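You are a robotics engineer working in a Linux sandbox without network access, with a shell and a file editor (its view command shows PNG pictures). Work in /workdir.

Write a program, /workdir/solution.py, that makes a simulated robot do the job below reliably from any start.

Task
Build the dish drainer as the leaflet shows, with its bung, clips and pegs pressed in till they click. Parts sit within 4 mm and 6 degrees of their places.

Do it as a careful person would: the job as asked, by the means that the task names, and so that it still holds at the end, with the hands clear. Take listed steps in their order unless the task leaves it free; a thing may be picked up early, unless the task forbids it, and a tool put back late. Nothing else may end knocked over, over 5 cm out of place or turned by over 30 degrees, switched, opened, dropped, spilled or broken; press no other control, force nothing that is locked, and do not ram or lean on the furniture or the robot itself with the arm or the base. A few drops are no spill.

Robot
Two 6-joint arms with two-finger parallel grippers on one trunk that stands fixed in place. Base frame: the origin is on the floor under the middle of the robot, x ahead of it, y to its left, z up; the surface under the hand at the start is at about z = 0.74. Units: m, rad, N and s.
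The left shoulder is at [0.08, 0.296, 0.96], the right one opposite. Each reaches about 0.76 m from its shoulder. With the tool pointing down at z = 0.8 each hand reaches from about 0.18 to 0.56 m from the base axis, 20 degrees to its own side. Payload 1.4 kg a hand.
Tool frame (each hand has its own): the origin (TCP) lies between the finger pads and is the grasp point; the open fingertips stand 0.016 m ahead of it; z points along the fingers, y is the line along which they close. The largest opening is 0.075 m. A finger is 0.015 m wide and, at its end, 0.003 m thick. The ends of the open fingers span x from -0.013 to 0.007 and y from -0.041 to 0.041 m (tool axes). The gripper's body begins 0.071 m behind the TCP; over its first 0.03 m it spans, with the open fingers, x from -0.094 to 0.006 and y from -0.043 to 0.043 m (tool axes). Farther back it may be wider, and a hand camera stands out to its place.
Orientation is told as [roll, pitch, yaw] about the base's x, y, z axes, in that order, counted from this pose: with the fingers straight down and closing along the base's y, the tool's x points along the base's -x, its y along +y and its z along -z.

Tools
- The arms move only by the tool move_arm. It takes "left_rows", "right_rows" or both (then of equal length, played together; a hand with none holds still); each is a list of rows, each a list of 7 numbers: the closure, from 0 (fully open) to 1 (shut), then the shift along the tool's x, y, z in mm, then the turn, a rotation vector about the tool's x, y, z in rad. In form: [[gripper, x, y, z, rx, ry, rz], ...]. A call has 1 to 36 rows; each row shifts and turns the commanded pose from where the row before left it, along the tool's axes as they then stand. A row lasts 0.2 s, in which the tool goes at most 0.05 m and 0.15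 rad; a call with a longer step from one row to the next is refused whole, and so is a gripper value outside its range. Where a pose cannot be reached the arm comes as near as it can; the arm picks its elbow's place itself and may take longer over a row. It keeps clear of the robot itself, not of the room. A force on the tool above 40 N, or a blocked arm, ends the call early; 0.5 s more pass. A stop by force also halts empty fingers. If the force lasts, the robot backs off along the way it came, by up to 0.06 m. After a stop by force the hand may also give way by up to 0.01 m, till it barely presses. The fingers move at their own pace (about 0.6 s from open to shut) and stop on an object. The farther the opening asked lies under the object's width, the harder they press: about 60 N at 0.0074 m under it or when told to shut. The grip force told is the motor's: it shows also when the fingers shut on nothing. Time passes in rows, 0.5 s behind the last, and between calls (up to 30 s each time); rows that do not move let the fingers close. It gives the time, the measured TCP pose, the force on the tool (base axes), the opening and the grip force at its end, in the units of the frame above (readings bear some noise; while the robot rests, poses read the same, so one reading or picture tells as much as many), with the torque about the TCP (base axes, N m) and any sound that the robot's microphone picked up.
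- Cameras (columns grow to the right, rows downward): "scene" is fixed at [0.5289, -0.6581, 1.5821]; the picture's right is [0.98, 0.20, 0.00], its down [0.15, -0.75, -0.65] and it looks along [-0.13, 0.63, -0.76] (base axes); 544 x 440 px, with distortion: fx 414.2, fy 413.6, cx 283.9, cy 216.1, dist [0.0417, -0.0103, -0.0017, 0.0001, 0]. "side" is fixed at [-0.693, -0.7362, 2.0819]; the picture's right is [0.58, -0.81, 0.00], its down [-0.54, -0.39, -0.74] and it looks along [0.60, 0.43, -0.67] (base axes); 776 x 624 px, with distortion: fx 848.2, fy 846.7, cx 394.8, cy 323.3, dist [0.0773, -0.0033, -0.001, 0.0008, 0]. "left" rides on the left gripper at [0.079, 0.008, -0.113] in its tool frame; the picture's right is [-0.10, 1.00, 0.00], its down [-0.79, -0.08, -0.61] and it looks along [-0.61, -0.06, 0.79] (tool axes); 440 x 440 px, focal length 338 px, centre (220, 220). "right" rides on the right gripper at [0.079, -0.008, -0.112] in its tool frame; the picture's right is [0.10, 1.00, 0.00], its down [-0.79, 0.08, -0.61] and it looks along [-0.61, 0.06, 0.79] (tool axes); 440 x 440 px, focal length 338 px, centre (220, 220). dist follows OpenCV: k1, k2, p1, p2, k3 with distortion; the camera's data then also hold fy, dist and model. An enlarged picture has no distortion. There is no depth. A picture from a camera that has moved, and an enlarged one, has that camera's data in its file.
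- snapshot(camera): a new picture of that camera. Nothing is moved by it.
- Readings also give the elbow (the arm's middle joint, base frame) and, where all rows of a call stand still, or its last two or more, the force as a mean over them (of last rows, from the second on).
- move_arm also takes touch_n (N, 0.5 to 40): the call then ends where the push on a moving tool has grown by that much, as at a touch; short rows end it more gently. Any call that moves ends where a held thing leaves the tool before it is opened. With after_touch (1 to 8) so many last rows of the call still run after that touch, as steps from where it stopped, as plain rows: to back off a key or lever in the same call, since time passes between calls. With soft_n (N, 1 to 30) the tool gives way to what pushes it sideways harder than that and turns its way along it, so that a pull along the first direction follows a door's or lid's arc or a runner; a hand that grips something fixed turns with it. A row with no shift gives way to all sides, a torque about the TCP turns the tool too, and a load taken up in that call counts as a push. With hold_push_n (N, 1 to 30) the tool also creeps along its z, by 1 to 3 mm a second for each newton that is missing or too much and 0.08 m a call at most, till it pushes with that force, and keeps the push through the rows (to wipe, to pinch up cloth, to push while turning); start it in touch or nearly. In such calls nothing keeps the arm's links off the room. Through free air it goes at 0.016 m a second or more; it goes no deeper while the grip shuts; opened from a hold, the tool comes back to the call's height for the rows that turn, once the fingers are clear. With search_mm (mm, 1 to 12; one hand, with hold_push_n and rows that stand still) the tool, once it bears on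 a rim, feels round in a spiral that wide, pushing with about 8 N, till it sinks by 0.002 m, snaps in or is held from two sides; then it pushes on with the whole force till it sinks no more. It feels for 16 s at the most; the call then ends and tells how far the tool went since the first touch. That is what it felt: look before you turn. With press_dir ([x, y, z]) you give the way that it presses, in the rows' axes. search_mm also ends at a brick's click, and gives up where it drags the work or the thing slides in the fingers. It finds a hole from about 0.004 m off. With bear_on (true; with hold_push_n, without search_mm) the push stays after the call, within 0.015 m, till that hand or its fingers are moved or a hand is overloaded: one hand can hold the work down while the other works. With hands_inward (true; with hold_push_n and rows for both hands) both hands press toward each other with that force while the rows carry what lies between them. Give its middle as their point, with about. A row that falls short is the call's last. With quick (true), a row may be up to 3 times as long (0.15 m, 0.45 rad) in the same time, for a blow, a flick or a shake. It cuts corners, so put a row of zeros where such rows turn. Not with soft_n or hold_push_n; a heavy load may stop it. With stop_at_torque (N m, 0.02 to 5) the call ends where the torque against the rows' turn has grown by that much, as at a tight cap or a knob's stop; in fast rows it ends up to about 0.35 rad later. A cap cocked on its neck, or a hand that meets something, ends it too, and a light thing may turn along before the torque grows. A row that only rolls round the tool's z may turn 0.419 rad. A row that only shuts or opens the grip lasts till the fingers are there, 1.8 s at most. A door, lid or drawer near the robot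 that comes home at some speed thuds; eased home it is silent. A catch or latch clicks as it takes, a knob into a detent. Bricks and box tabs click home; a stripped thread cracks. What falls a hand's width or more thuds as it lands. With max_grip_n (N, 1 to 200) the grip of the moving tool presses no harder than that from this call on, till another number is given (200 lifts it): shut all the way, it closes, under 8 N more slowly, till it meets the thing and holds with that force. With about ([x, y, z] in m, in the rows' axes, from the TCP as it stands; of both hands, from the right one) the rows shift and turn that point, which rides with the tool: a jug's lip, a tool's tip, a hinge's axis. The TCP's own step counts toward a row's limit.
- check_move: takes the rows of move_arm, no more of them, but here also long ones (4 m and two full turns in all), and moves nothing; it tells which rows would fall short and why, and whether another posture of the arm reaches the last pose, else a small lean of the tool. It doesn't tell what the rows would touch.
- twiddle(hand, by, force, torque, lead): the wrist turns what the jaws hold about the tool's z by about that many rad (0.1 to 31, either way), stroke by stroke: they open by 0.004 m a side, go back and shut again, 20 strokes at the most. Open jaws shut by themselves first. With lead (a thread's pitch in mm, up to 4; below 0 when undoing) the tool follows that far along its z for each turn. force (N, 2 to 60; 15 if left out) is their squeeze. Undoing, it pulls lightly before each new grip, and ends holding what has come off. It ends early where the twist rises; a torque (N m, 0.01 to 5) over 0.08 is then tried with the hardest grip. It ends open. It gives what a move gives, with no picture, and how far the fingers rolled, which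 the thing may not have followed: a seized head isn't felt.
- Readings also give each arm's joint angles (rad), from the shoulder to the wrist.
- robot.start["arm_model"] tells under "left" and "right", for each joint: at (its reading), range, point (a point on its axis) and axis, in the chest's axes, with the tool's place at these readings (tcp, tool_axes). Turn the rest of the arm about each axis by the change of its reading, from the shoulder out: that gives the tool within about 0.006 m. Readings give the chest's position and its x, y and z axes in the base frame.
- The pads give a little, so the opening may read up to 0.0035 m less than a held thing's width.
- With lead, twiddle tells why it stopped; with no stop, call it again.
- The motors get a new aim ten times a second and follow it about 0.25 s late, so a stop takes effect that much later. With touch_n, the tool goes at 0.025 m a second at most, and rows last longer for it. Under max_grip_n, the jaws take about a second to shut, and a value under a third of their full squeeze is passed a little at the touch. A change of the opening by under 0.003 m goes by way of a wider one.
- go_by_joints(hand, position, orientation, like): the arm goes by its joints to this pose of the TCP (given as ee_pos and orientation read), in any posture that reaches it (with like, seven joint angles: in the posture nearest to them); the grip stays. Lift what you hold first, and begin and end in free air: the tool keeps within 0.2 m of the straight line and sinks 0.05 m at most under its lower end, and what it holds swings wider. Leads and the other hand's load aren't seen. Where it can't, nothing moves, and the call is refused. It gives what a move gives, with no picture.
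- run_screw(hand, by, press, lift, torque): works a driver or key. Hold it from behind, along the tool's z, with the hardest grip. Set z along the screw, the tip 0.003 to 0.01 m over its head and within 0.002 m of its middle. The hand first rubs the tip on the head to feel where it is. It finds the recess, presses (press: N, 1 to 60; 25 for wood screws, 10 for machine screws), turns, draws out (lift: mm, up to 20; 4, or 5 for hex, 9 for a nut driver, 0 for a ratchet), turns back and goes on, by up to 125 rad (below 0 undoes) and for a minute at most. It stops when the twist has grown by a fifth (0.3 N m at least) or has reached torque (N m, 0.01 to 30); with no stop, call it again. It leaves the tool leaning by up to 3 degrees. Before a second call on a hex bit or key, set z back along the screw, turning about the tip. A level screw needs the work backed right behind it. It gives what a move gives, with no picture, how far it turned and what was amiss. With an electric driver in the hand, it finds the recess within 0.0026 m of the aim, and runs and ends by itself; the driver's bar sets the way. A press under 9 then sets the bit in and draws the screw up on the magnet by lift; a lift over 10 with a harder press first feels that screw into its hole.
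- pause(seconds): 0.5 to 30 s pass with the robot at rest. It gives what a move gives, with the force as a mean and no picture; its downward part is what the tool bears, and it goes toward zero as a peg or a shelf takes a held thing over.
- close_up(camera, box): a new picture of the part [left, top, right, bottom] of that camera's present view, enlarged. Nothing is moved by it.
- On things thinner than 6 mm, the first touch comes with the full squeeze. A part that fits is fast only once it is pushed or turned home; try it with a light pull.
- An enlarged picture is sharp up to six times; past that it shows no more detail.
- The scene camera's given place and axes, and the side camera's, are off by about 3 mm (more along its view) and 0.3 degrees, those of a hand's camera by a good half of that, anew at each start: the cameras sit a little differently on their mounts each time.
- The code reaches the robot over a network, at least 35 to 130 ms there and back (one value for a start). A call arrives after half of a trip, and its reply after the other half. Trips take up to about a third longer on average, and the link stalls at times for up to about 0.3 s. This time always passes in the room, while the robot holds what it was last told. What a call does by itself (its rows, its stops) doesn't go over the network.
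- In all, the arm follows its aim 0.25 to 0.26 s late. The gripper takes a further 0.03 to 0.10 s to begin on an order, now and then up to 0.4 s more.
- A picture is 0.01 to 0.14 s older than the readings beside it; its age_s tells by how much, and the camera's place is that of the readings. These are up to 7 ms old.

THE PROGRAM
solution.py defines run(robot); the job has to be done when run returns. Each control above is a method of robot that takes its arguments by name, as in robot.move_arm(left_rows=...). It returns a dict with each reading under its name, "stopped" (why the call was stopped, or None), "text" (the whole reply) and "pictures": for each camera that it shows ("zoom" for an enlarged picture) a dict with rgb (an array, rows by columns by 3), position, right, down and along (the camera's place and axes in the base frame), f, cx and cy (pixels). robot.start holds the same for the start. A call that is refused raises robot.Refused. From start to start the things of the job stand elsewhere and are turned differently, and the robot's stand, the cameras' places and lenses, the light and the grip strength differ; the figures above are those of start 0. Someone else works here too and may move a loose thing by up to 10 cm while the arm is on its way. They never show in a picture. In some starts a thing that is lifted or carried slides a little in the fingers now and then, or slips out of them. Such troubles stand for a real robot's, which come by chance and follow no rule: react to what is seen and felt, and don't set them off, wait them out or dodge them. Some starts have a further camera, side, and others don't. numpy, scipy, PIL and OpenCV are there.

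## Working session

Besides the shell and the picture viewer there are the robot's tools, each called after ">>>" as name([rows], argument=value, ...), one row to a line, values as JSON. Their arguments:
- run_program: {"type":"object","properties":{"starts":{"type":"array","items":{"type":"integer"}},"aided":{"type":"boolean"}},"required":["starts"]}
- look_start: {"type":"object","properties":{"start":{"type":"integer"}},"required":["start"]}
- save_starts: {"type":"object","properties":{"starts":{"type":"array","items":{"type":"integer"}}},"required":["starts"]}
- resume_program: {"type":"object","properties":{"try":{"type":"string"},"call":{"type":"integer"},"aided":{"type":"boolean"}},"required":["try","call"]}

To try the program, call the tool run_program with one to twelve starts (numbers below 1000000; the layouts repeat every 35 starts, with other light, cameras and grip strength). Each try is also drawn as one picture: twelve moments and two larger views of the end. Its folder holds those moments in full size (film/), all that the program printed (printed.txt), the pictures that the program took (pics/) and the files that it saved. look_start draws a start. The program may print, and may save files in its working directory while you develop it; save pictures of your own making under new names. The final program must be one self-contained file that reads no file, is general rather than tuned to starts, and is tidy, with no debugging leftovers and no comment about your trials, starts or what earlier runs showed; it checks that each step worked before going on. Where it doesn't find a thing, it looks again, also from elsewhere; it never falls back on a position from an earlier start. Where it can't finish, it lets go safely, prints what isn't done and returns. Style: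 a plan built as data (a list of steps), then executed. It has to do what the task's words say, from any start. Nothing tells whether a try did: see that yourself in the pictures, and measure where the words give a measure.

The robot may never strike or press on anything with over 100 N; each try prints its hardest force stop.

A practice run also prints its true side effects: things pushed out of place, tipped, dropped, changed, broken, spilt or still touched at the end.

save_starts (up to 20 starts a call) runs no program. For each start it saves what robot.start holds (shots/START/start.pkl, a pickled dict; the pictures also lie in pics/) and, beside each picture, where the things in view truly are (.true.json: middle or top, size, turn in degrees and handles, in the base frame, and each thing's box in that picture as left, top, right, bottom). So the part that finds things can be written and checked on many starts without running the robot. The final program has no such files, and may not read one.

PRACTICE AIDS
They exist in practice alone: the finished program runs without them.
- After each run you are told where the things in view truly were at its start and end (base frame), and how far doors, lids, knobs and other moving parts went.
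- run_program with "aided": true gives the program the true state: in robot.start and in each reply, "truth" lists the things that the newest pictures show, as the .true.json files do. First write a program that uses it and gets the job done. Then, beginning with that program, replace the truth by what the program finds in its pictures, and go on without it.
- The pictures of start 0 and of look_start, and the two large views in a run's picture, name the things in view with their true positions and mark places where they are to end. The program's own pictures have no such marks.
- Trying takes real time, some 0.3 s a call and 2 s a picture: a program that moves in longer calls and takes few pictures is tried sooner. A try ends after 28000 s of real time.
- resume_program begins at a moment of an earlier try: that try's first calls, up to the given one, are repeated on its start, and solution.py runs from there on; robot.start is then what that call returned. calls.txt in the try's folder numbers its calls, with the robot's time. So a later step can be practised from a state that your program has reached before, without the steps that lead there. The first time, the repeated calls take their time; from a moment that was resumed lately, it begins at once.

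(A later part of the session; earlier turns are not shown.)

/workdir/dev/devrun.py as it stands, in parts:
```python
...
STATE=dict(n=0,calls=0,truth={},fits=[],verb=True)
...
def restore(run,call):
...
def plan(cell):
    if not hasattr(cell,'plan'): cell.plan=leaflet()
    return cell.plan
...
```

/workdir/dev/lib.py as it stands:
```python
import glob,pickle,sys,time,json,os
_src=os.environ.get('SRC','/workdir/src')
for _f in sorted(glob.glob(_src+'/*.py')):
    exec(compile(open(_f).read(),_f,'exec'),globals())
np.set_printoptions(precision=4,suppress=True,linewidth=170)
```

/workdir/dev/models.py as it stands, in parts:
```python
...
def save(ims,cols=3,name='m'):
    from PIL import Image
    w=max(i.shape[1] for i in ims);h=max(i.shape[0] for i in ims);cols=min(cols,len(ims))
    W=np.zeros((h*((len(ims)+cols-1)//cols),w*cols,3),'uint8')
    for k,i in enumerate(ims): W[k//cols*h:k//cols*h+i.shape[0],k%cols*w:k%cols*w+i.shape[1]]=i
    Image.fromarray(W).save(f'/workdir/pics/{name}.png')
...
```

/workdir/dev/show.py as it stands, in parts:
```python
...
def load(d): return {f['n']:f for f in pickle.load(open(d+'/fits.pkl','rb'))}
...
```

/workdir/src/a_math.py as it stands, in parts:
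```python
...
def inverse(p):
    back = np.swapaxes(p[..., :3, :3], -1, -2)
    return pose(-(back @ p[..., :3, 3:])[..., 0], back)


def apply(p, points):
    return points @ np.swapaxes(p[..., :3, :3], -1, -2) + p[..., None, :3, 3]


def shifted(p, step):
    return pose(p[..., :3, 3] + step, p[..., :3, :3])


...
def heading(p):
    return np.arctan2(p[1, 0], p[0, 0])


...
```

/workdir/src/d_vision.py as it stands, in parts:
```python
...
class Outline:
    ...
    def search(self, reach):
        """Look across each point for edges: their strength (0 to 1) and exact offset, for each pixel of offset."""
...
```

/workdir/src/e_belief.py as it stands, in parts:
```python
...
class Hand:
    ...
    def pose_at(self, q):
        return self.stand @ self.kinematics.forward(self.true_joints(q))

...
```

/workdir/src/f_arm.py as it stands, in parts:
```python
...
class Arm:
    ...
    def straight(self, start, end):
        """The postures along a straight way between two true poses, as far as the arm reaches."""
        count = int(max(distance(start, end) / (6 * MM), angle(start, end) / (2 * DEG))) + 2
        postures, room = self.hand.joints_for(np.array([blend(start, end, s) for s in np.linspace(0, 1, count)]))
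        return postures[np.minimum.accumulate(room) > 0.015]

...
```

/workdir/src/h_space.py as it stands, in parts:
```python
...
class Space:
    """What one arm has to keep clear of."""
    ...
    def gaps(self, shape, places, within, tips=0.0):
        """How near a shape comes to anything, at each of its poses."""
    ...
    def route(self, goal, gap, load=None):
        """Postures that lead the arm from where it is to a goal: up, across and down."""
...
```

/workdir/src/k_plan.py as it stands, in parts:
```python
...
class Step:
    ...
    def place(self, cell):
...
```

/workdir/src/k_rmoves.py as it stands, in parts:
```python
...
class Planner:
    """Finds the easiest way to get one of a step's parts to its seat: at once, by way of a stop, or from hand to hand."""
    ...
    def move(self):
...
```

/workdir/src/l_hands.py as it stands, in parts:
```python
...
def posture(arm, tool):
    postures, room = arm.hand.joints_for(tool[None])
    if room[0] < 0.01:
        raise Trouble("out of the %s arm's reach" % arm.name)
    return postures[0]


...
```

View /workdir/pics/m.png

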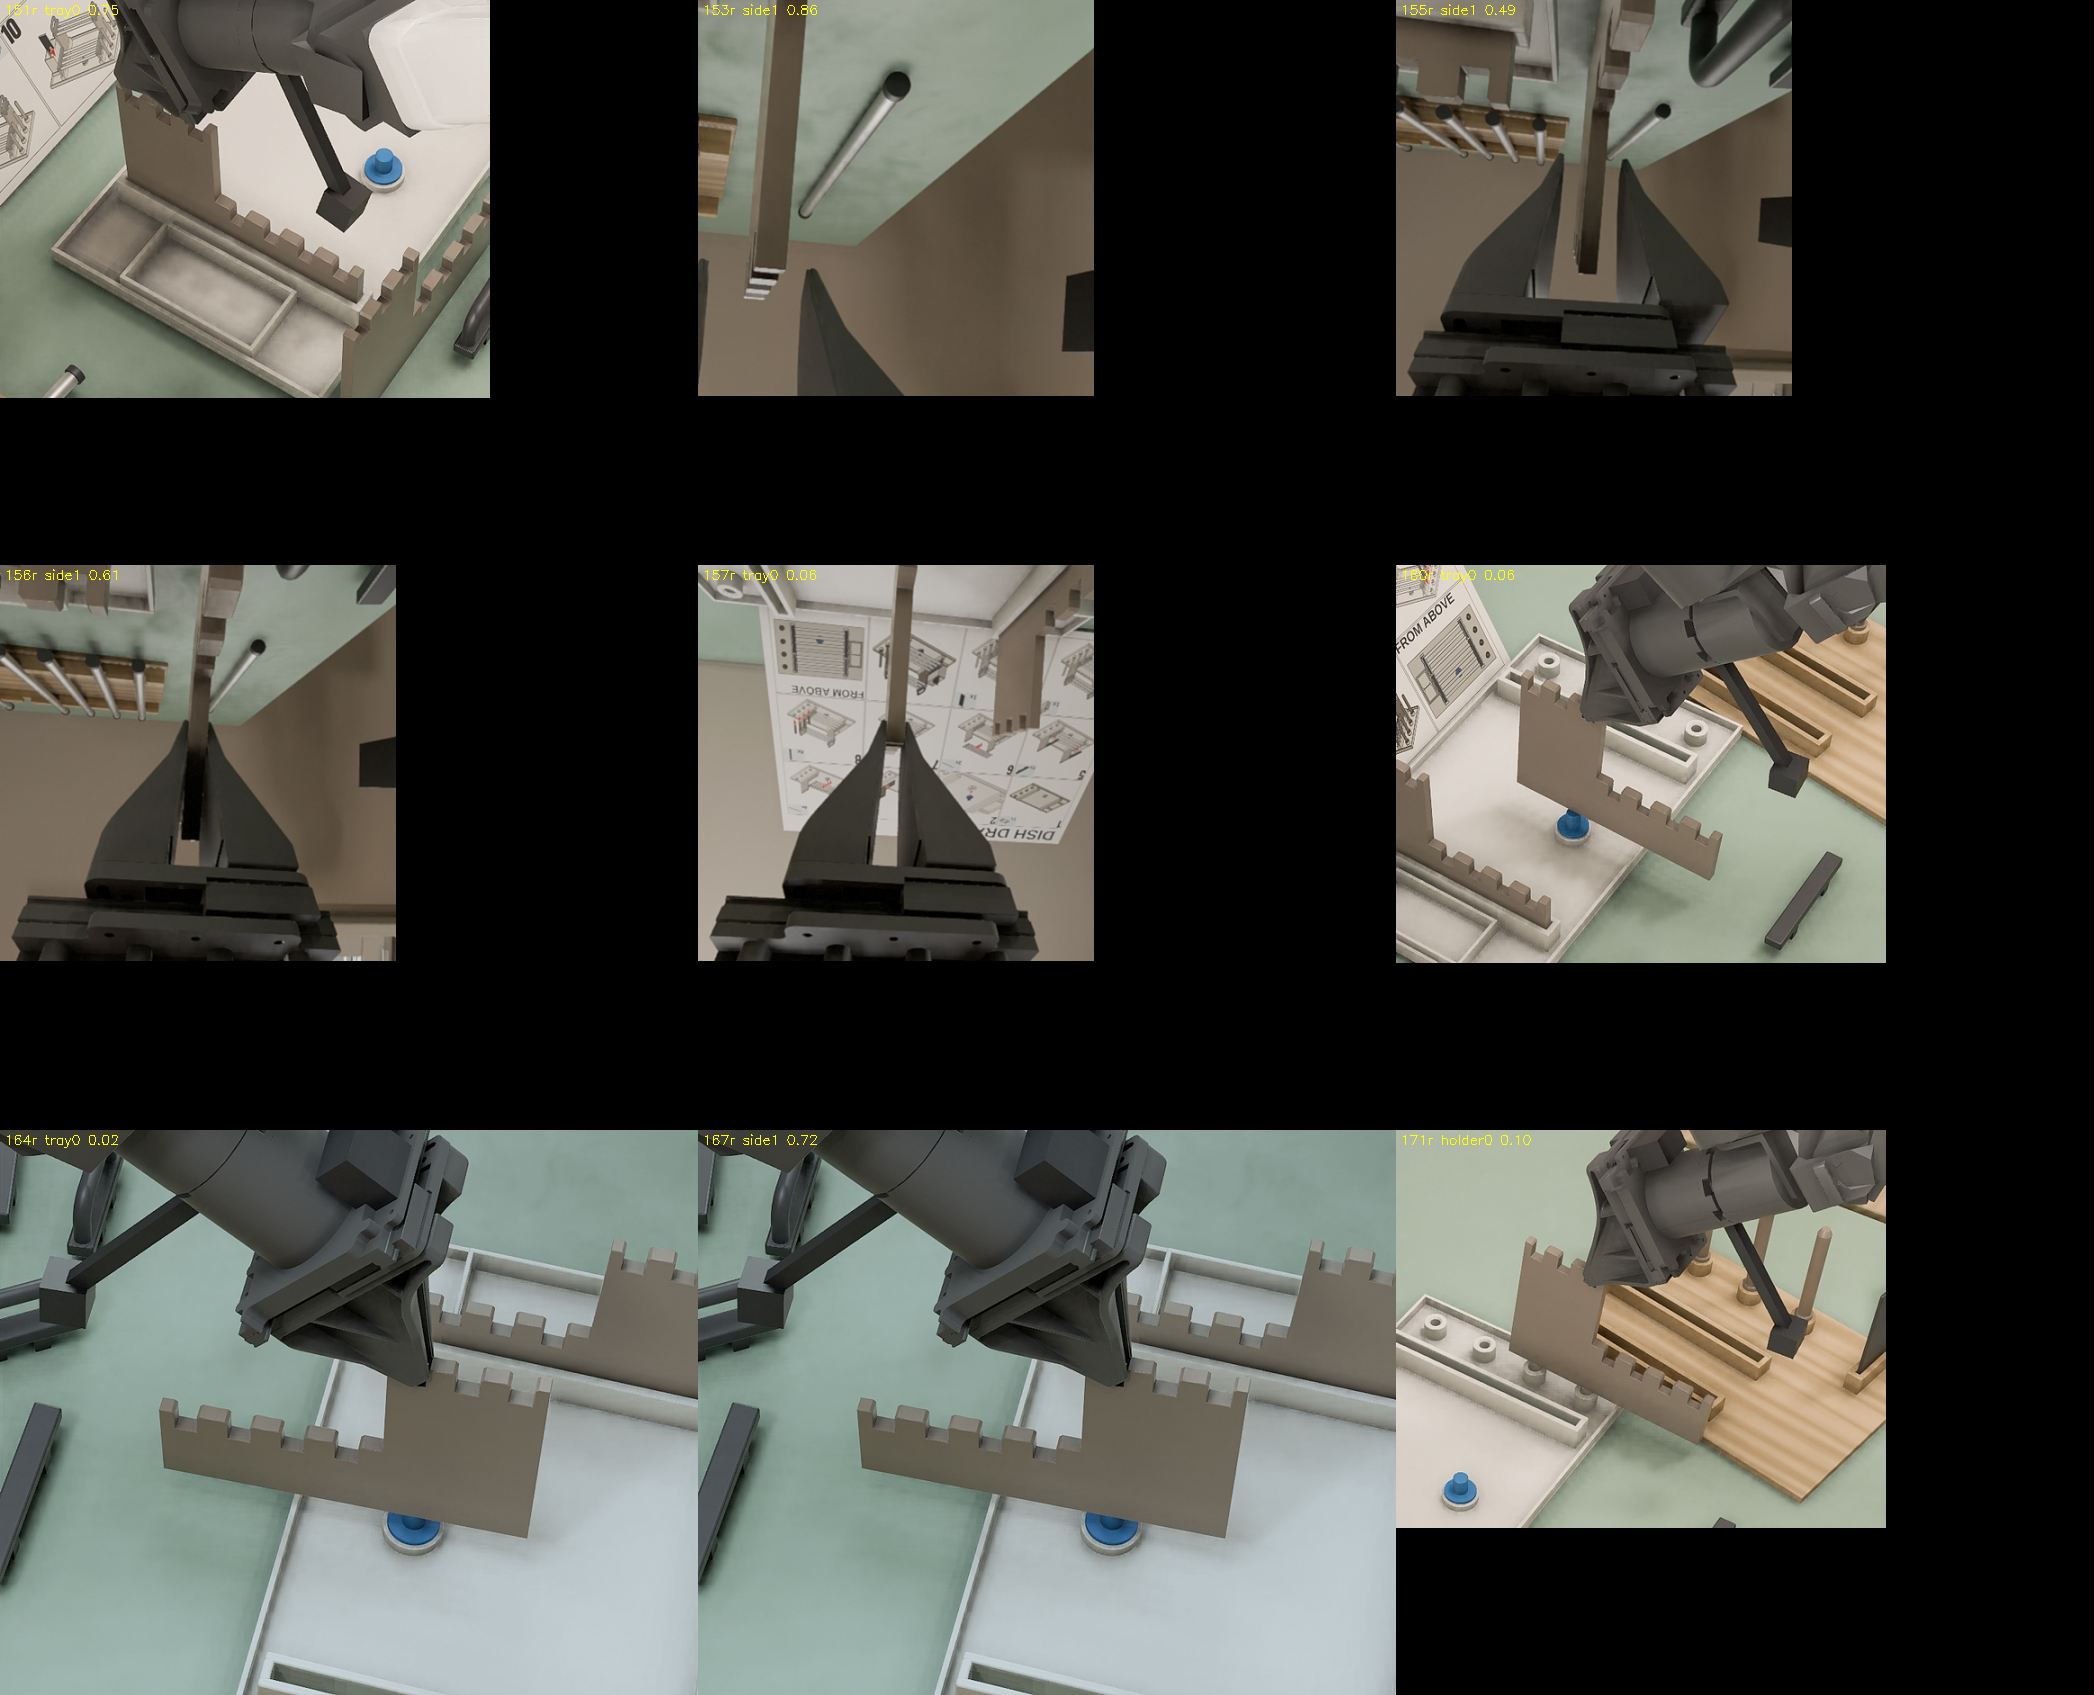

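```bash
cd /workdir; ls runs/034_start3/pics | grep -E "^(19[5-9]|20[0-9])" | grep png; cat dev/t_route.py; cat dev/t_now.py | head -30; cat src/k_rmoves.py src/j_grasp.py
```

```text
195_zoom.png
197_left.png
198_zoom.png
200_left.png
201_zoom.png
206_zoom.png
207_left.png
208_zoom.png
from devrun import *
STATE['log']=sys.stdout
cell=restore(sys.argv[1],int(sys.argv[2])); arm,tool=cell.attempt
print(arm.name,arm.held and tag(arm.held),arm.hand.place[:3,3],(arm.goal/DEG).round(), 'other',(cell.other(arm).goal/DEG).round())
goal=posture(arm,shifted(tool,-tool[:3,2]*.045) if not arm.held else shifted(tool,Z*(arm.held.kind.sunk+.02))); print('goal',tool[:3,3],(goal/DEG).round())
sp=Space(cell,arm); load=arm.held and (arm.held.shape,arm.held.local); gap=arm.gap
for h in (.115,.19,.25):
    up,down=sp.upward(arm.goal,gap,load,h),sp.upward(goal,gap,load,h); t0=time.time(); m,way=sp.across(up[-1],down[-1],gap,load,{.115:0,.19:80,.25:160}[h]); print(h,len(up),len(down),'%.1f'%(m*1e3),'%.1fs'%(time.time()-t0))
W=[up[-1]]+way
for q in np.vstack([np.linspace(a,b,6)[:-1] for a,b in zip(W,W[1:])]+[W[-1:]]):
    body=arm.body(q[None],gap); pieces=([(load[0],body[2][1]@load[1])] if load else [])+body
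    print(arm.hand.pose_at(q)[:3,3].round(2),[int(sp.gaps(s,p,.03)[0]*1e3) for s,p in pieces],int(arm.leeway(q[None],gap,.03)[0]*1e3))
"""t_now.py RUN call [arm seat|src|rough n]: plan the next step at a checkpoint"""
from devrun import *
STATE['log']=sys.stdout
cell=restore(sys.argv[1],int(sys.argv[2])); PL=plan(cell); i=[s.thing is None for s in PL].index(True); step=PL[i]; kind=KINDS[step.part]
for t in cell.stock[step.part]:
    if not t.fitted: print(tag(t),t.known,(t.middle*1e3).round(),round(heading(t.place)/DEG))
def desc(m): return 'none' if not m else '%s %s cost %.1f %s w%.0f z %s %s'%(tag(m.thing),m.take.arm.name,m.cost,((m.take.grip.place@PAD)[:3,3]*1e3).round(),m.take.grip.width*1e3,m.take.tool(m.thing.place)[:3,2].round(2),'relay %s'%m.goal.place(cell)[:3,3] if m.goal is not step else 'handover' if m.meeting else '')
if len(sys.argv)<4:
    t0=time.time(); p=Planner(cell,step,PL[i+1:]); print(desc(p.move() or p.clearing()),'%.1fs'%(time.time()-t0)); sys.exit()
arm=cell.arms[int(sys.argv[3])]; what=sys.argv[4]; sp=Space(cell,arm,[cell.other(arm)])
for t in [t for t in cell.stock[step.part] if not t.fitted and t.known][:1 if what=='seat' else 9]:
  A=Access(sp,kind,step.place(cell),seat=True) if what=='seat' else Access(sp,kind,t.place,kind.rough if what=='rough' else None)
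  print(tag(t),'finite',np.isfinite(A.costs).sum())
  rows=[]
  for g,t in zip(*np.nonzero(np.isfinite(A.costs))):
    grip=A.grips[g]; tool=A.tools[g,t]; h=Hold(arm,grip,kind.twins[t],False); q,room=arm.hand.joints_for(np.array([h.tool(A.place,b) for b in (0,.012,.028,.045)])); body=arm.body(q,grip.width+.011)
    gaps=[round(sp.gaps(s,p,.02,(1.5+5.5*abs(tool[2,1]))*MM*(i<2)).min()*1e3) for i,(s,p) in enumerate(body) if i!=4]
    rows.append((-min(gaps),'%s w%.0f sk%.0f z %s x %s cost %.1f room %.2f %s %s'%(((grip.place@PAD)[:3,3]*1e3).round(),grip.width*1e3,grip.skew/DEG,tool[:3,2].round(2),tool[:3,0].round(1),A.costs[g,t],room.min(),gaps,bool(A.check(g,t)))))
  for r in sorted(rows)[:int(sys.argv[5])]: print(r[1])

# ---------------------------------------------------------------- choosing the next move for a step

@dataclass
class Move:
    cost: float
    thing: Thing
    take: Hold
    put: Hold
    goal: Step
    meeting: tuple = ()  # where the part changes hands on the way: its pose, the giver's hold and the taker's


def free_patches(cell, thing):
    """Steps that would stand a part on the table, those best within reach of both hands first."""
    kind, table = thing.kind, cell.table.place
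    period = 180 if kind.axis is Y else 360 / len(kind.twins)
    spots = [level(x, y, kind.standing, yaw) for x in np.arange(max(cell.extent[0, 0] + 0.05, 0.23), 0.6, 0.03)
             for y in np.arange(-0.5, 0.55, 0.035) for yaw in np.arange(0, period, 30) * DEG]
    places = table @ np.array(spots)
    gaps = Space(cell, cell.arms[0], [thing, *cell.arms]).gaps(kind.shape, places, 0.05, tips=1.0)
    corners = apply(places, kind.shape.frame)[..., :2]
    on_table = ((corners > cell.extent[0] + 0.03) & (corners < cell.extent[1] - 0.03)).all((1, 2))
    far = np.max([np.linalg.norm(places[:, :3, 3] - arm.kinematics.base, axis=1) for arm in cell.arms], 0)
    order = [i for i in np.argsort(np.maximum(far, 0.47) - 4 * gaps) if gaps[i] > 0.015 and on_table[i]]
    return [Step(kind.name, spots[i], stand=cell.table) for i in order[:10] + order[10::len(order) // 60 + 1]]


def free_places(cell, thing):
    """Steps that would put a part back in the holder or the cradle, or the divider between two rods like a plate."""
    others = [other for other in cell.things if other.kind is thing.kind and other is not thing]
    racked = [("divider", cell.tray, at_mm(np.mean(LOW_NOTCHES[2:]), y, FLOOR)) for y in (0, -35, 35)]
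    depths = {cell.holder: 15 * MM, cell.tray: 44 * MM}
    return [Step(name, local, stand=fixture, sunk=depths.get(fixture)) for name, fixture, local in stocked(cell) + racked * all(t.fitted for t in cell.stock["rod"])
            if name == thing.kind.name and fixture.known
            and all(thing.shape.distance(apply(inverse(fixture.place @ local) @ other.place, other.shape.skin), 0.02).min() > 0.012
                    for other in others)]


class Planner:
    """Finds the easiest way to get one of a step's parts to its seat: at once, by way of a stop, or from hand to hand."""

    EASY = 4.5
    RACKED = 6.0  # what it costs to stand a part between the rods, where it leans as it likes

    def __init__(self, cell, step, later, only=None, least=2 * MM):
        self.cell, self.step, self.later, self.kind = cell, step, later, KINDS[step.part]
        self.spaces = {arm: Space(cell, arm, [cell.other(arm)], least=least) for arm in cell.arms}
        self.seat = {arm: Access(self.spaces[arm], self.kind, step.place(cell), seat=not step.on_table) for arm in cell.arms}
        loose = [thing for thing in cell.stock[step.part] if thing.known and not thing.fitted]
        astray = [thing for thing in loose if cell.over_tray(thing.place)]
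        self.sources = [(thing, arm, Access(self.spaces[arm], self.kind, thing.place))
                        for thing in ([only] if only else astray or loose) for arm in cell.arms]
        self.sources.sort(key=lambda source: source[2].bounds.min())
        self.best, self.stops = None, {}

    @property
    def bound(self):
        return self.best.cost if self.best else 60.0

    def move(self):
        for thing, arm, here in self.sources:
            found = cheapest(here, self.seat[arm], under=self.bound)
            if found:
                self.best = Move(found[0], thing, *found[1:], self.step)
        last_leg = min((found[0] for found in map(cheapest, self.seat.values()) if found), default=np.inf)
        for way, effort in ((self.set_down, 2.5), (self.hand_over, 4.0), (self.fetch, 4.0)):
            for thing, arm, here in self.sources:
                if self.bound > max(self.EASY, effort + last_leg + 2):
                    way(thing, arm, here, effort)
        return self.best

    def clearing(self):
        """A move that sets aside another part which is in the way."""
        cell = self.cell
        for wanted in dict.fromkeys(source[0] for source in self.sources):
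            near = [t for t in cell.things if t.kind.grips and not t.fitted and t is not wanted and distance(t.place, wanted.place) < 0.25]
            for thing in sorted(near, key=lambda t: np.linalg.norm(t.corners - wanted.middle, axis=1).min()):
                thing.known = False
                helps = Planner(cell, self.step, self.later, wanted).move()
                thing.known = True
                if helps:
                    planner = Planner(cell, Step(thing.kind.name, inverse(cell.table.place) @ thing.place, stand=cell.table), [], thing)
                    planner.stops[thing] = [stop for stop in planner.stops_for(thing) if distance(stop.place(cell), wanted.place) > 0.27]
                    for source in planner.sources:
                        planner.set_down(*source, 0)
                    if planner.best:
                        return planner.best
        return None

    def stops_for(self, thing):
        if thing not in self.stops:
            spare_seats = [replace(step) for step in self.later if step.part == self.step.part == "side"]
            self.stops[thing] = spare_seats or free_places(self.cell, thing) + (free_patches(self.cell, thing) if self.kind.stands else [])
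        return self.stops[thing]

    def fetch(self, thing, arm, _, effort):
        if self.kind.rough:
            self.set_down(thing, arm, Access(self.spaces[arm], self.kind, thing.place, self.kind.rough), effort)

    def set_down(self, thing, arm, here, effort):
        here = here.best(12)
        start = here and cheapest(here)
        if not start or effort + start[0] + 2 > self.bound:
            return
        for count, stop in enumerate(self.stops_for(thing)):
            if count > 14 and self.bound < effort + start[0] + 8:
                break
            place, toll = stop.place(self.cell), effort + self.RACKED * (stop.stand is self.cell.tray)
            first = cheapest(here, Access(self.spaces[arm], self.kind, place, here.grips), under=self.bound - toll - 1.5)
            for taker in self.cell.arms if first else ():
                second = cheapest(Access(self.spaces[taker], self.kind, place), self.seat[taker], under=self.bound - toll - first[0])
                if second:
                    self.best = Move(toll + first[0] + second[0], thing, *first[1:], stop)

    def hand_over(self, thing, arm, here, effort):
        other, kind, grips = self.cell.other(arm), self.kind, self.kind.grips
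        there, own = self.seat[other], np.array([grip.cost for grip in grips])
        ends = [cheapest(access) for access in (here, there)]
        if not all(ends) or effort + ends[0][0] + ends[1][0] + 1 > self.bound:
            return
        for access in (here, there):
            for g in np.flatnonzero(np.isfinite(access.bounds)):
                access.hold(g)
        stations = [level(x, y, 0.95, yaw) for x in (0.3, 0.38) for y in (-0.06, 0.06) for yaw in np.arange(0, 360, 30) * DEG]
        meetings = [[Access(self.spaces[a], kind, place, aloft=True) for a in (arm, other)] for place in stations]
        costs = np.array([(own + here.bounds + give.bounds / 2)[:, None] + own + there.bounds + take.bounds / 2 for give, take in meetings])
        tries = {}
        for index in np.argsort(costs, axis=None):
            m, g, h = np.unravel_index(index, costs.shape)
            if effort + costs[m, g, h] + 0.5 > self.bound:
                break
            give, take = meetings[m]
            s, t = give.costs[g].argmin(), take.costs[h].argmin()
            if (g, s, h, t) not in tries:
                tries[g, s, h, t] = 5 * grippers_clear(kind.twins[s] @ grips[g].place, kind.twins[t] @ grips[h].place, grips[g].width, grips[h].width)
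            if not tries[g, s, h, t]:
                continue
            tries[g, s, h, t] -= 1
            bodies = [a.body(a.hand.joints_for(tool)[0], grips[i].width) for a, tool, i in ((arm, give.tools[g, s], g), (other, take.tools[h, t], h))]
            holds = [access.check(i, j, Space(self.cell, a, self.cell.arms, body))
                     for access, i, j, a, body in ((give, g, s, arm, bodies[1]), (take, h, t, other, bodies[0]))]
            cost = all(holds) and effort + own[g] + own[h] + here.bounds[g] + there.bounds[h] + (holds[0].cost + holds[1].cost) / 2
            if cost and cost < self.bound:
                self.best = Move(cost, thing, here.hold(g), there.hold(h), self.step, (stations[m], *holds))


def grippers_clear(first, second, *widths):
    """Whether two grippers at these poses keep far enough from each other."""
    points = np.vstack([apply(place, shape.skin[::3]) for shape, place in Arm.gripper(second, widths[1])])
    return all(shape.distance(apply(inverse(place), points), 0.012).min() > 7 * MM + spare
               for (shape, place), spare in zip(Arm.gripper(first, widths[0] + 11 * MM), Space.SPARE))

# ---------------------------------------------------------------- choosing how to take hold

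@dataclass
class Hold:
    arm: Arm
    grip: Grip
    twin: np.ndarray
    aloft: bool
    opening: float = 0.0
    cost: float = 0.0

    def tool(self, place, back=0.0):
        """The tool's pose for a thing at this pose, or some way back along the open fingers' way in."""
        tool = place @ self.twin @ self.grip.place
        return shifted(tool, -back * self.way(tool)) if back else tool

    def way(self, tool):
        return tool[:3, 2] if self.aloft else unit(-Z + tool[:3, 1] * tool[2, 1])


class Access:
    """The ways in which one arm can hold a kind of thing at one pose, and come and go."""

    HOVER = 45 * MM

    def __init__(self, space, kind, place, grips=None, aloft=False, seat=False):
        self.seat, self.least = seat, 6 * MM if aloft else space.least
        self.slanted = [nudged(shifted(place, Z * kind.sunk), twist) for _, twist in kind.slants()] * (seat and kind.straddles)
        self.space, self.kind, self.place, self.grips, self.aloft = space, kind, place, grips or kind.grips, aloft
        self.tools = place @ kind.twins @ np.array([grip.place for grip in self.grips])[:, None]
        self.rise, tools = 0.0 if aloft else max(kind.sunk + 20 * MM, self.HOVER), self.tools.reshape(-1, 4, 4)
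        usable = (tools[:, 2, 2] < -0.2) & (abs(tools[:, 2, 1]) < 0.85)
        room = np.zeros(len(tools))
        if usable.any():
            room[usable] = np.minimum(*(space.arm.hand.joints_for(shifted(tools[usable], Z * z))[1] for z in (-5 * MM, self.rise)))
        costs = 1.5 * (1 + tools[:, 2, 2]) + 3 * tools[:, 2, 1] ** 2 + (0.2 / np.maximum(room, 0.01)) ** 2
        sight = unit((inverse(tools @ space.arm.camera.local) @ place @ np.r_[Z * kind.sunk, 1])[:, :3])
        costs += (np.maximum(np.arccos(sight[:, 2]) - 25 * DEG, 0) / (11 * DEG)) ** 2 * seat
        for tool in space.mishaps:
            costs += 4 * np.exp(-(distance(tools, tool) / (15 * MM)) ** 2 - (angle(tools, tool) / (15 * DEG)) ** 2)
        self.costs = np.where(room > 0.04 + 15 * space.least, costs, np.inf).reshape(len(self.grips), -1)
        self.bounds, self.holds = self.costs.min(1), {}

    def hold(self, g):
        """The cheapest hold with one of the grips that keeps clear of everything, or None."""
        if g not in self.holds:
            best = None
            for t in np.argsort(self.costs[g])[:14]:
                if self.costs[g, t] + 0.3 < (best.cost if best else np.inf):
                    best = min(filter(None, (self.check(g, t), best)), key=lambda hold: hold.cost, default=None)
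            self.holds[g], self.bounds[g] = best, best.cost if best else np.inf
        return self.holds[g]

    def best(self, count):
        """The same access with only a few grips, the cheapest that work here."""
        own = np.array([grip.cost for grip in self.grips])
        order = (g for g in np.argsort(own + self.bounds) if np.isfinite(self.bounds[g]) and self.hold(g))
        grips = [self.grips[g] for g in itertools.islice(order, count)]
        return grips and Access(self.space, self.kind, self.place, grips)

    def check(self, g, t, space=None):
        hold, space, least = Hold(self.space.arm, self.grips[g], self.kind.twins[t], self.aloft), space or self.space, self.least
        tools = [hold.tool(self.place, back) for back in (0, 12 * MM, 28 * MM, self.HOVER)]
        postures, room = hold.arm.hand.joints_for(np.array(tools + [shifted(tools[0], Z * self.rise)]))
        found, holding = [], postures[:1]
        if self.slanted:
            tilted, spare = hold.arm.hand.joints_for(hold.tool(np.array(self.slanted)))
            room, holding = np.r_[room, spare + 0.02], np.r_[holding, tilted]
        for spare in (10 * MM, 5.5 * MM) if room.min() > 0.025 + 12 * self.space.least else ():
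            opening = hold.grip.width + 2 * spare
            tips = 1.5 * MM + spare * abs(tools[0][2, 1])
            clear = space.clearance(postures, opening, least + 10 * MM, least=least, tips=tips).min()
            if self.seat and clear > least:
                clear = min(clear, space.clearance(holding, hold.grip.width, least + 10 * MM, tips=tips).min())
            clear += 2 * MM - least
            if clear > 2 * MM:
                found.append(replace(hold, opening=opening, cost=self.costs[g, t] + (3 * MM / clear) ** 2 + (2.5 * MM / spare) ** 2))
            if clear > 7 * MM or clear < -6 * MM:
                break
        return min(found, key=lambda hold: hold.cost, default=None)


def cheapest(*accesses, under=np.inf):
    """One grip that suits all these accesses: its cost and the hold for each, or None."""
    own, best = np.array([grip.cost for grip in accesses[0].grips]), None
    for g in np.argsort(own + sum(access.bounds for access in accesses)):
        holds = [access.hold(g) for access in accesses if own[g] + sum(a.bounds[g] for a in accesses) + 0.3 < under]
        if len(holds) == len(accesses) and all(holds) and own[g] + sum(hold.cost for hold in holds) < under:
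            under = own[g] + sum(hold.cost for hold in holds)
            best = (under, *holds)
    return best
```

```bash
cd /workdir/dev; cat > t_x.py <<'E'
from devrun import *
STATE['log']=sys.stdout
cell=restore('034_start3',195); PL=plan(cell); i=[s.thing is None for s in PL].index(True); step=PL[i]
print(i,step.part)
m=Planner(cell,step,PL[i+1:]).move(); arm=m.take.arm; th=m.thing
print(arm.name,th.middle,heading(th.place)/DEG,'holder',cell.holder.middle,heading(cell.holder.place)/DEG,'tray',cell.tray.middle,heading(cell.tray.place)/DEG)
tool=m.take.tool(th.place); q=posture(arm,tool); arm.goal=q; arm.hand.q=q
ps=arm.straight(tool,shifted(tool,Z*(th.kind.sunk+.02))); print('lift',(arm.hand.pose_at(ps[-1])[2,3]-tool[2,3]))
arm.goal=ps[-1]; arm.held=th; load=(th.shape,inverse(tool)@th.place)
goal=posture(arm,shifted(m.put.tool(step.place(cell)),Z*(step.depth+.02)))
sp=Space(cell,arm); way=sp.route(goal,.0077,load); W=[arm.goal]+way
for q in np.vstack([np.linspace(a,b,4)[:-1] for a,b in zip(W,W[1:])]+[W[-1:]]):
    body=arm.body(q[None],.0077); pieces=[(load[0],body[2][1]@load[1])]+body
    P=arm.hand.pose_at(q); print(P[:3,3].round(3),'low %.0f'%(1e3*(apply(P@load[1],th.shape.corners)[:,2].min()-sp.floor)),'yaw %.0f tilt %.0f'%(heading(P@load[1])/DEG,np.arccos((P@load[1])[2,2])/DEG),[int(sp.gaps(s,p,.03)[0]*1e3) for s,p in pieces])
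E
python t_x.py; grep -n "side" ../src/c_qkinds.py ../src/c_parts.py | cut -c1-250
```

```text
2 side
right [0.4309 0.1298 0.8016] 90.25828808033924 holder [ 0.4909 -0.2851  0.7517] 0.031866297582181916 tray [0.5607 0.0355 0.7555] 0.0007824484473770982
lift 0.04099205021185792
[0.431 0.153 0.863] low 42 yaw 90 tilt 0 [17, 9, 10, -1, 30, -35, 30, -17]
[0.431 0.153 0.869] low 47 yaw 90 tilt 0 [17, 6, 7, -4, 30, -35, 30, -17]
[0.431 0.153 0.875] low 53 yaw 90 tilt 0 [18, 3, 3, -6, 30, -35, 30, -16]
[0.431 0.153 0.88 ] low 59 yaw 90 tilt 0 [20, 0, 0, -7, 30, -35, 30, -13]
[0.431 0.153 0.886] low 64 yaw 90 tilt 0 [21, -2, -3, -7, 30, -35, 30, -9]
[0.431 0.153 0.891] low 70 yaw 90 tilt 0 [23, -5, -4, -7, 30, -35, 30, -6]
[0.431 0.153 0.897] low 76 yaw 90 tilt 0 [23, -8, -4, -8, 30, -35, 30, -5]
[0.431 0.153 0.903] low 81 yaw 90 tilt 0 [23, -6, -3, -7, 30, -35, 30, -3]
[0.431 0.153 0.908] low 87 yaw 90 tilt 0 [23, -5, -5, -8, 30, -35, 30, -2]
[0.431 0.153 0.914] low 92 yaw 90 tilt 0 [23, -4, -8, -8, 29, -35, 30, 0]
[0.431 0.153 0.92 ] low 98 yaw 90 tilt 0 [23, -4, -4, -8, 26, -34, 30, 0]
[0.431 0.153 0.925] low 104 yaw 90 tilt 0 [22, -5, -3, -10, 21, -34, 30, 2]
[0.431 0.153 0.931] low 109 yaw 90 tilt 0 [21, -4, -5, -11, 23, -34, 30, 3]
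[0.431 0.153 0.931] low 109 yaw 90 tilt 0 [21, -4, -5, -11, 23, -34, 30, 3]
[0.431 0.153 0.931] low 109 yaw 90 tilt 0 [21, -4, -5, -11, 23, -34, 30, 3]
[0.431 0.153 0.931] low 109 yaw 90 tilt 0 [21, -4, -5, -11, 23, -34, 30, 3]
[0.41  0.046 0.951] low 116 yaw 67 tilt 20 [23, 18, 16, 27, 30, -34, 30, 30]
[ 0.363 -0.059  0.97 ] low 127 yaw 42 tilt 35 [30, 30, 30, 30, 30, -33, 30, 30]
[ 0.297 -0.154  0.984] low 139 yaw 11 tilt 44 [30, 30, 30, 30, 30, -31, 30, 30]
[ 0.401 -0.122  0.962] low 118 yaw 8 tilt 29 [30, 30, 30, 30, 30, -32, 30, 30]
[ 0.498 -0.093  0.947] low 111 yaw 4 tilt 15 [30, 30, 30, 30, 30, -33, 30, 30]
[ 0.584 -0.07   0.936] low 115 yaw -0 tilt 0 [30, 30, 30, 30, 30, -35, 30, 30]
[ 0.584 -0.07   0.931] low 109 yaw -0 tilt 0 [30, 30, 30, 30, 30, -35, 30, 30]
[ 0.584 -0.07   0.925] low 104 yaw -0 tilt 0 [30, 30, 30, 30, 30, -35, 30, 30]
[ 0.584 -0.07   0.919] low 98 yaw -0 tilt 0 [30, 30, 30, 30, 30, -35, 30, 30]
[ 0.584 -0.07   0.913] low 92 yaw -0 tilt 0 [30, 30, 30, 30, 30, -35, 30, 30]
[ 0.584 -0.07   0.908] low 86 yaw -0 tilt 0 [30, 30, 30, 30, 30, -35, 30, 30]
[ 0.584 -0.07   0.902] low 81 yaw -0 tilt 0 [30, 30, 30, 30, 30, -35, 30, 30]
[ 0.584 -0.07   0.896] low 75 yaw -0 tilt 0 [30, 30, 30, 30, 30, -35, 30, 30]
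[ 0.584 -0.07   0.891] low 69 yaw -0 tilt 0 [30, 30, 30, 30, 30, -35, 30, 30]
[ 0.584 -0.07   0.885] low 64 yaw -0 tilt 0 [30, 30, 30, 30, 30, -35, 30, 30]
[ 0.584 -0.07   0.879] low 58 yaw -0 tilt 0 [30, 30, 30, 30, 30, -35, 30, 30]
[ 0.584 -0.07   0.873] low 52 yaw -0 tilt 0 [25, 30, 30, 30, 30, -35, 30, 30]
[ 0.584 -0.07   0.868] low 46 yaw -0 tilt 0 [20, 30, 30, 30, 30, -35, 30, 30]
../src/c_qkinds.py:38:    draw: float = 4.0  # the sideways force that its seat can take
../src/c_qkinds.py:80:    Kind("side", SIDE, "brown", 2, sunk=21 * MM, slant=(1.2, 8),
../src/c_parts.py:4:# x from the low end of the sides to the high end, y from the pegs to the pot.
../src/c_parts.py:19:    """The teeth of a side, their corners chamfered."""
../src/c_parts.py:29:           [box(about(x, 8.7), (side * 4.4, side * 7.3), (0, CLIP_LEG), "black") for x in (-leg_x, leg_x) for side in (-1, 1)]
../src/c_parts.py:71:def finger(side):
../src/c_parts.py:73:    tip, knee, root, top = ([(x, side * y, z) for x in xs for y in ys] for z, xs, ys in (
../src/c_parts.py:77:                  box((-97, -60), (side * 4, side * 24), (-67, -50), "robot"),
../src/c_parts.py:78:                  box((-94, 6.6), (-side * 38, side * 24), (-68, -58), "robot")])
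../src/c_parts.py:81:FINGERS = {side: finger(side) for side in (-1, 1)}
../src/c_parts.py:83:              turned([(-85, 58), (-200, 58)], "robot", (-44, 0, 0), sides=12)], 8)
../src/c_parts.py:94:POSTS = Shape([turned([(859, 70), (1600, 70)], "robot", (-45, 0, 0), sides=8),
../src/c_parts.py:95:               *(turned([(859, 116), (965, 116)], "robot", (60, y, 0), sides=12) for y in (-300, 300))], 15)
```

```bash
cd /workdir; grep -a "=====\|TROUBLE\|missing" runs/034_start3/log.txt | head; python -c "
from PIL import Image
import glob
fs=sorted(glob.glob('runs/034_start3/film/*.png'))
ims=[Image.open(fs[i]).convert('RGB') for i in (0,6,7)]
w,h=ims[0].size; print(w,h)
W=Image.new('RGB',(w*3,h)); [W.paste(im,(i*w,0)) for i,im in enumerate(ims)]; W.save('pics/m.png')"
```

```text
[62] missing []
[62] ===== side1 right cost 3.0 [30.  0. 94.] lean 50 relay
[83] ===== bung0 right cost 2.9 [ 0.  0. 22.] lean 40 
[112] ===== side0 right cost 16.6 [30.  0. 94.] lean 40 relay
[146] ===== side0 left cost 12.7 [72.  0. 97.] lean 60 
[195] ===== side1 right cost 1.9 [30.  0. 75.] lean 50 
[209] TROUBLE the tray is not where it was
[261] missing ['side1']
[261] TROUBLE no side is within reach
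[310] missing ['side1']
640 400
```

View /workdir/pics/m.png

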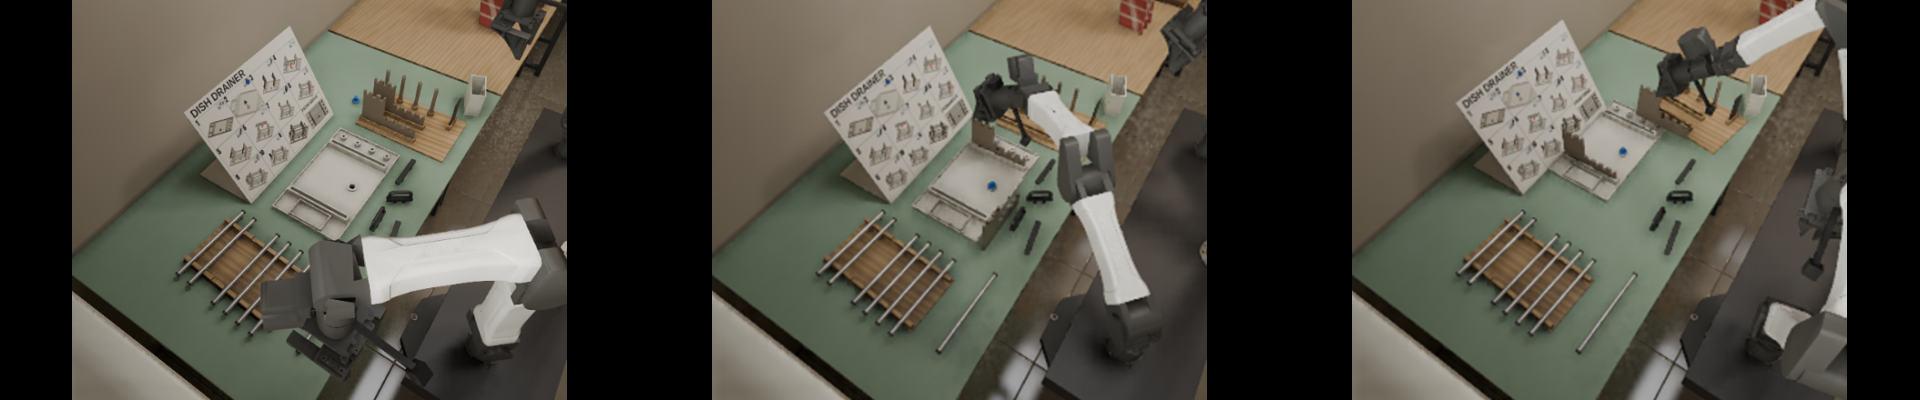

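```bash
cd /workdir; cat > /tmp/sl.py <<'E'
import glob,re,numpy as np
for d in sorted(glob.glob('runs/0[23]*_start*')):
    try: L=open(d+'/log.txt',errors='ignore').read().split('\n')
    except: continue
    cur=None; out=[]
    for l in L:
        if '=====' in l: cur=l.split()[2]; prev=None
        m=re.search(r'in hand \[(.*?)\] \[(.*?)\]',l)
        if m:
            v=np.array(m[1].split(),float); a=np.array(m[2].split(),float)
            if np.linalg.norm(v)>8 or np.linalg.norm(a)>12: out.append('%s%s %s %s'%(l.split()[0],cur,v.round().astype(int),a.round().astype(int)))
        if 'in the hand' in l or 'left the' in l: out.append(l.split()[0]+str(cur)+' DROP')
    if out: print(d[5:],'; '.join(out[:5]))
E
python /tmp/sl.py | cut -c1-260
```

```text
020_start0 [571]peg2 DROP; raisepeg2 DROP; lib.Lost:peg2 DROP
031_start12 [455]rod6 DROP
031_start13 [880]divider0 [ 7  0 -7] [ 0 -6  1]; [897]divider0 [10 -1 -5] [-3 -3 -1]; [920]divider0 [17 -2 -5] [ -3 -34  -1]; [937]divider0 [8 0 2] [ -2 -43  -1]; [952]divider0 [7 0 4] [ -3 -41  -1]
031_start20 [430]rod0 [ 8 -1 16] [0 0 0]; [452]rod0 [ 8 -1 15] [0 2 0]; [474]rod0 [10 -1 15] [0 0 0]; [496]rod0 [ 9 -1 15] [0 0 0]; [517]rod0 [ 7  0 12] [ 0 13  0]
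031_start7 [771]divider0 [ 4  0 -1] [  0 -46   0]; [790]divider0 [ 4  0 13] [  0 -46   0]; [799]divider0 [-50  -1  39] [  0 -42   0]
031_start9 [93]side0 [8 0 9] [ 0 -6  0]
032_start10 [392]divider0 [ 9  0 -3] [ 0 -1  0]
033_start15 [658]divider0 DROP
034_start12 [452]rod5 DROP; [453]rod5 DROP
034_start14 [221]side0 [7 0 7] [ 2  0 -2]; [914]long_clip0 [33 -1 -7] [-1 -4 -2]; [945]long_clip0 [34  0 -8] [-1 -3 -2]; [968]long_clip0 [34  0 -8] [-1 -5 -2]; [1168]long_clip0 [ 19   0 -28] [0 2 0]
034_start22 [855]divider0 [-43  -1 -12] [ 0 16  1]; [866]divider0 [-66   0  11] [-3 16  0]; [876]divider0 [-79   6  36] [-2 -4 -2]; [898]divider0 [-78   7  44] [ -2 -16  -4]
034_start8 [642]pot0 [-2  7 -2] [ 28  -1 -23]
```

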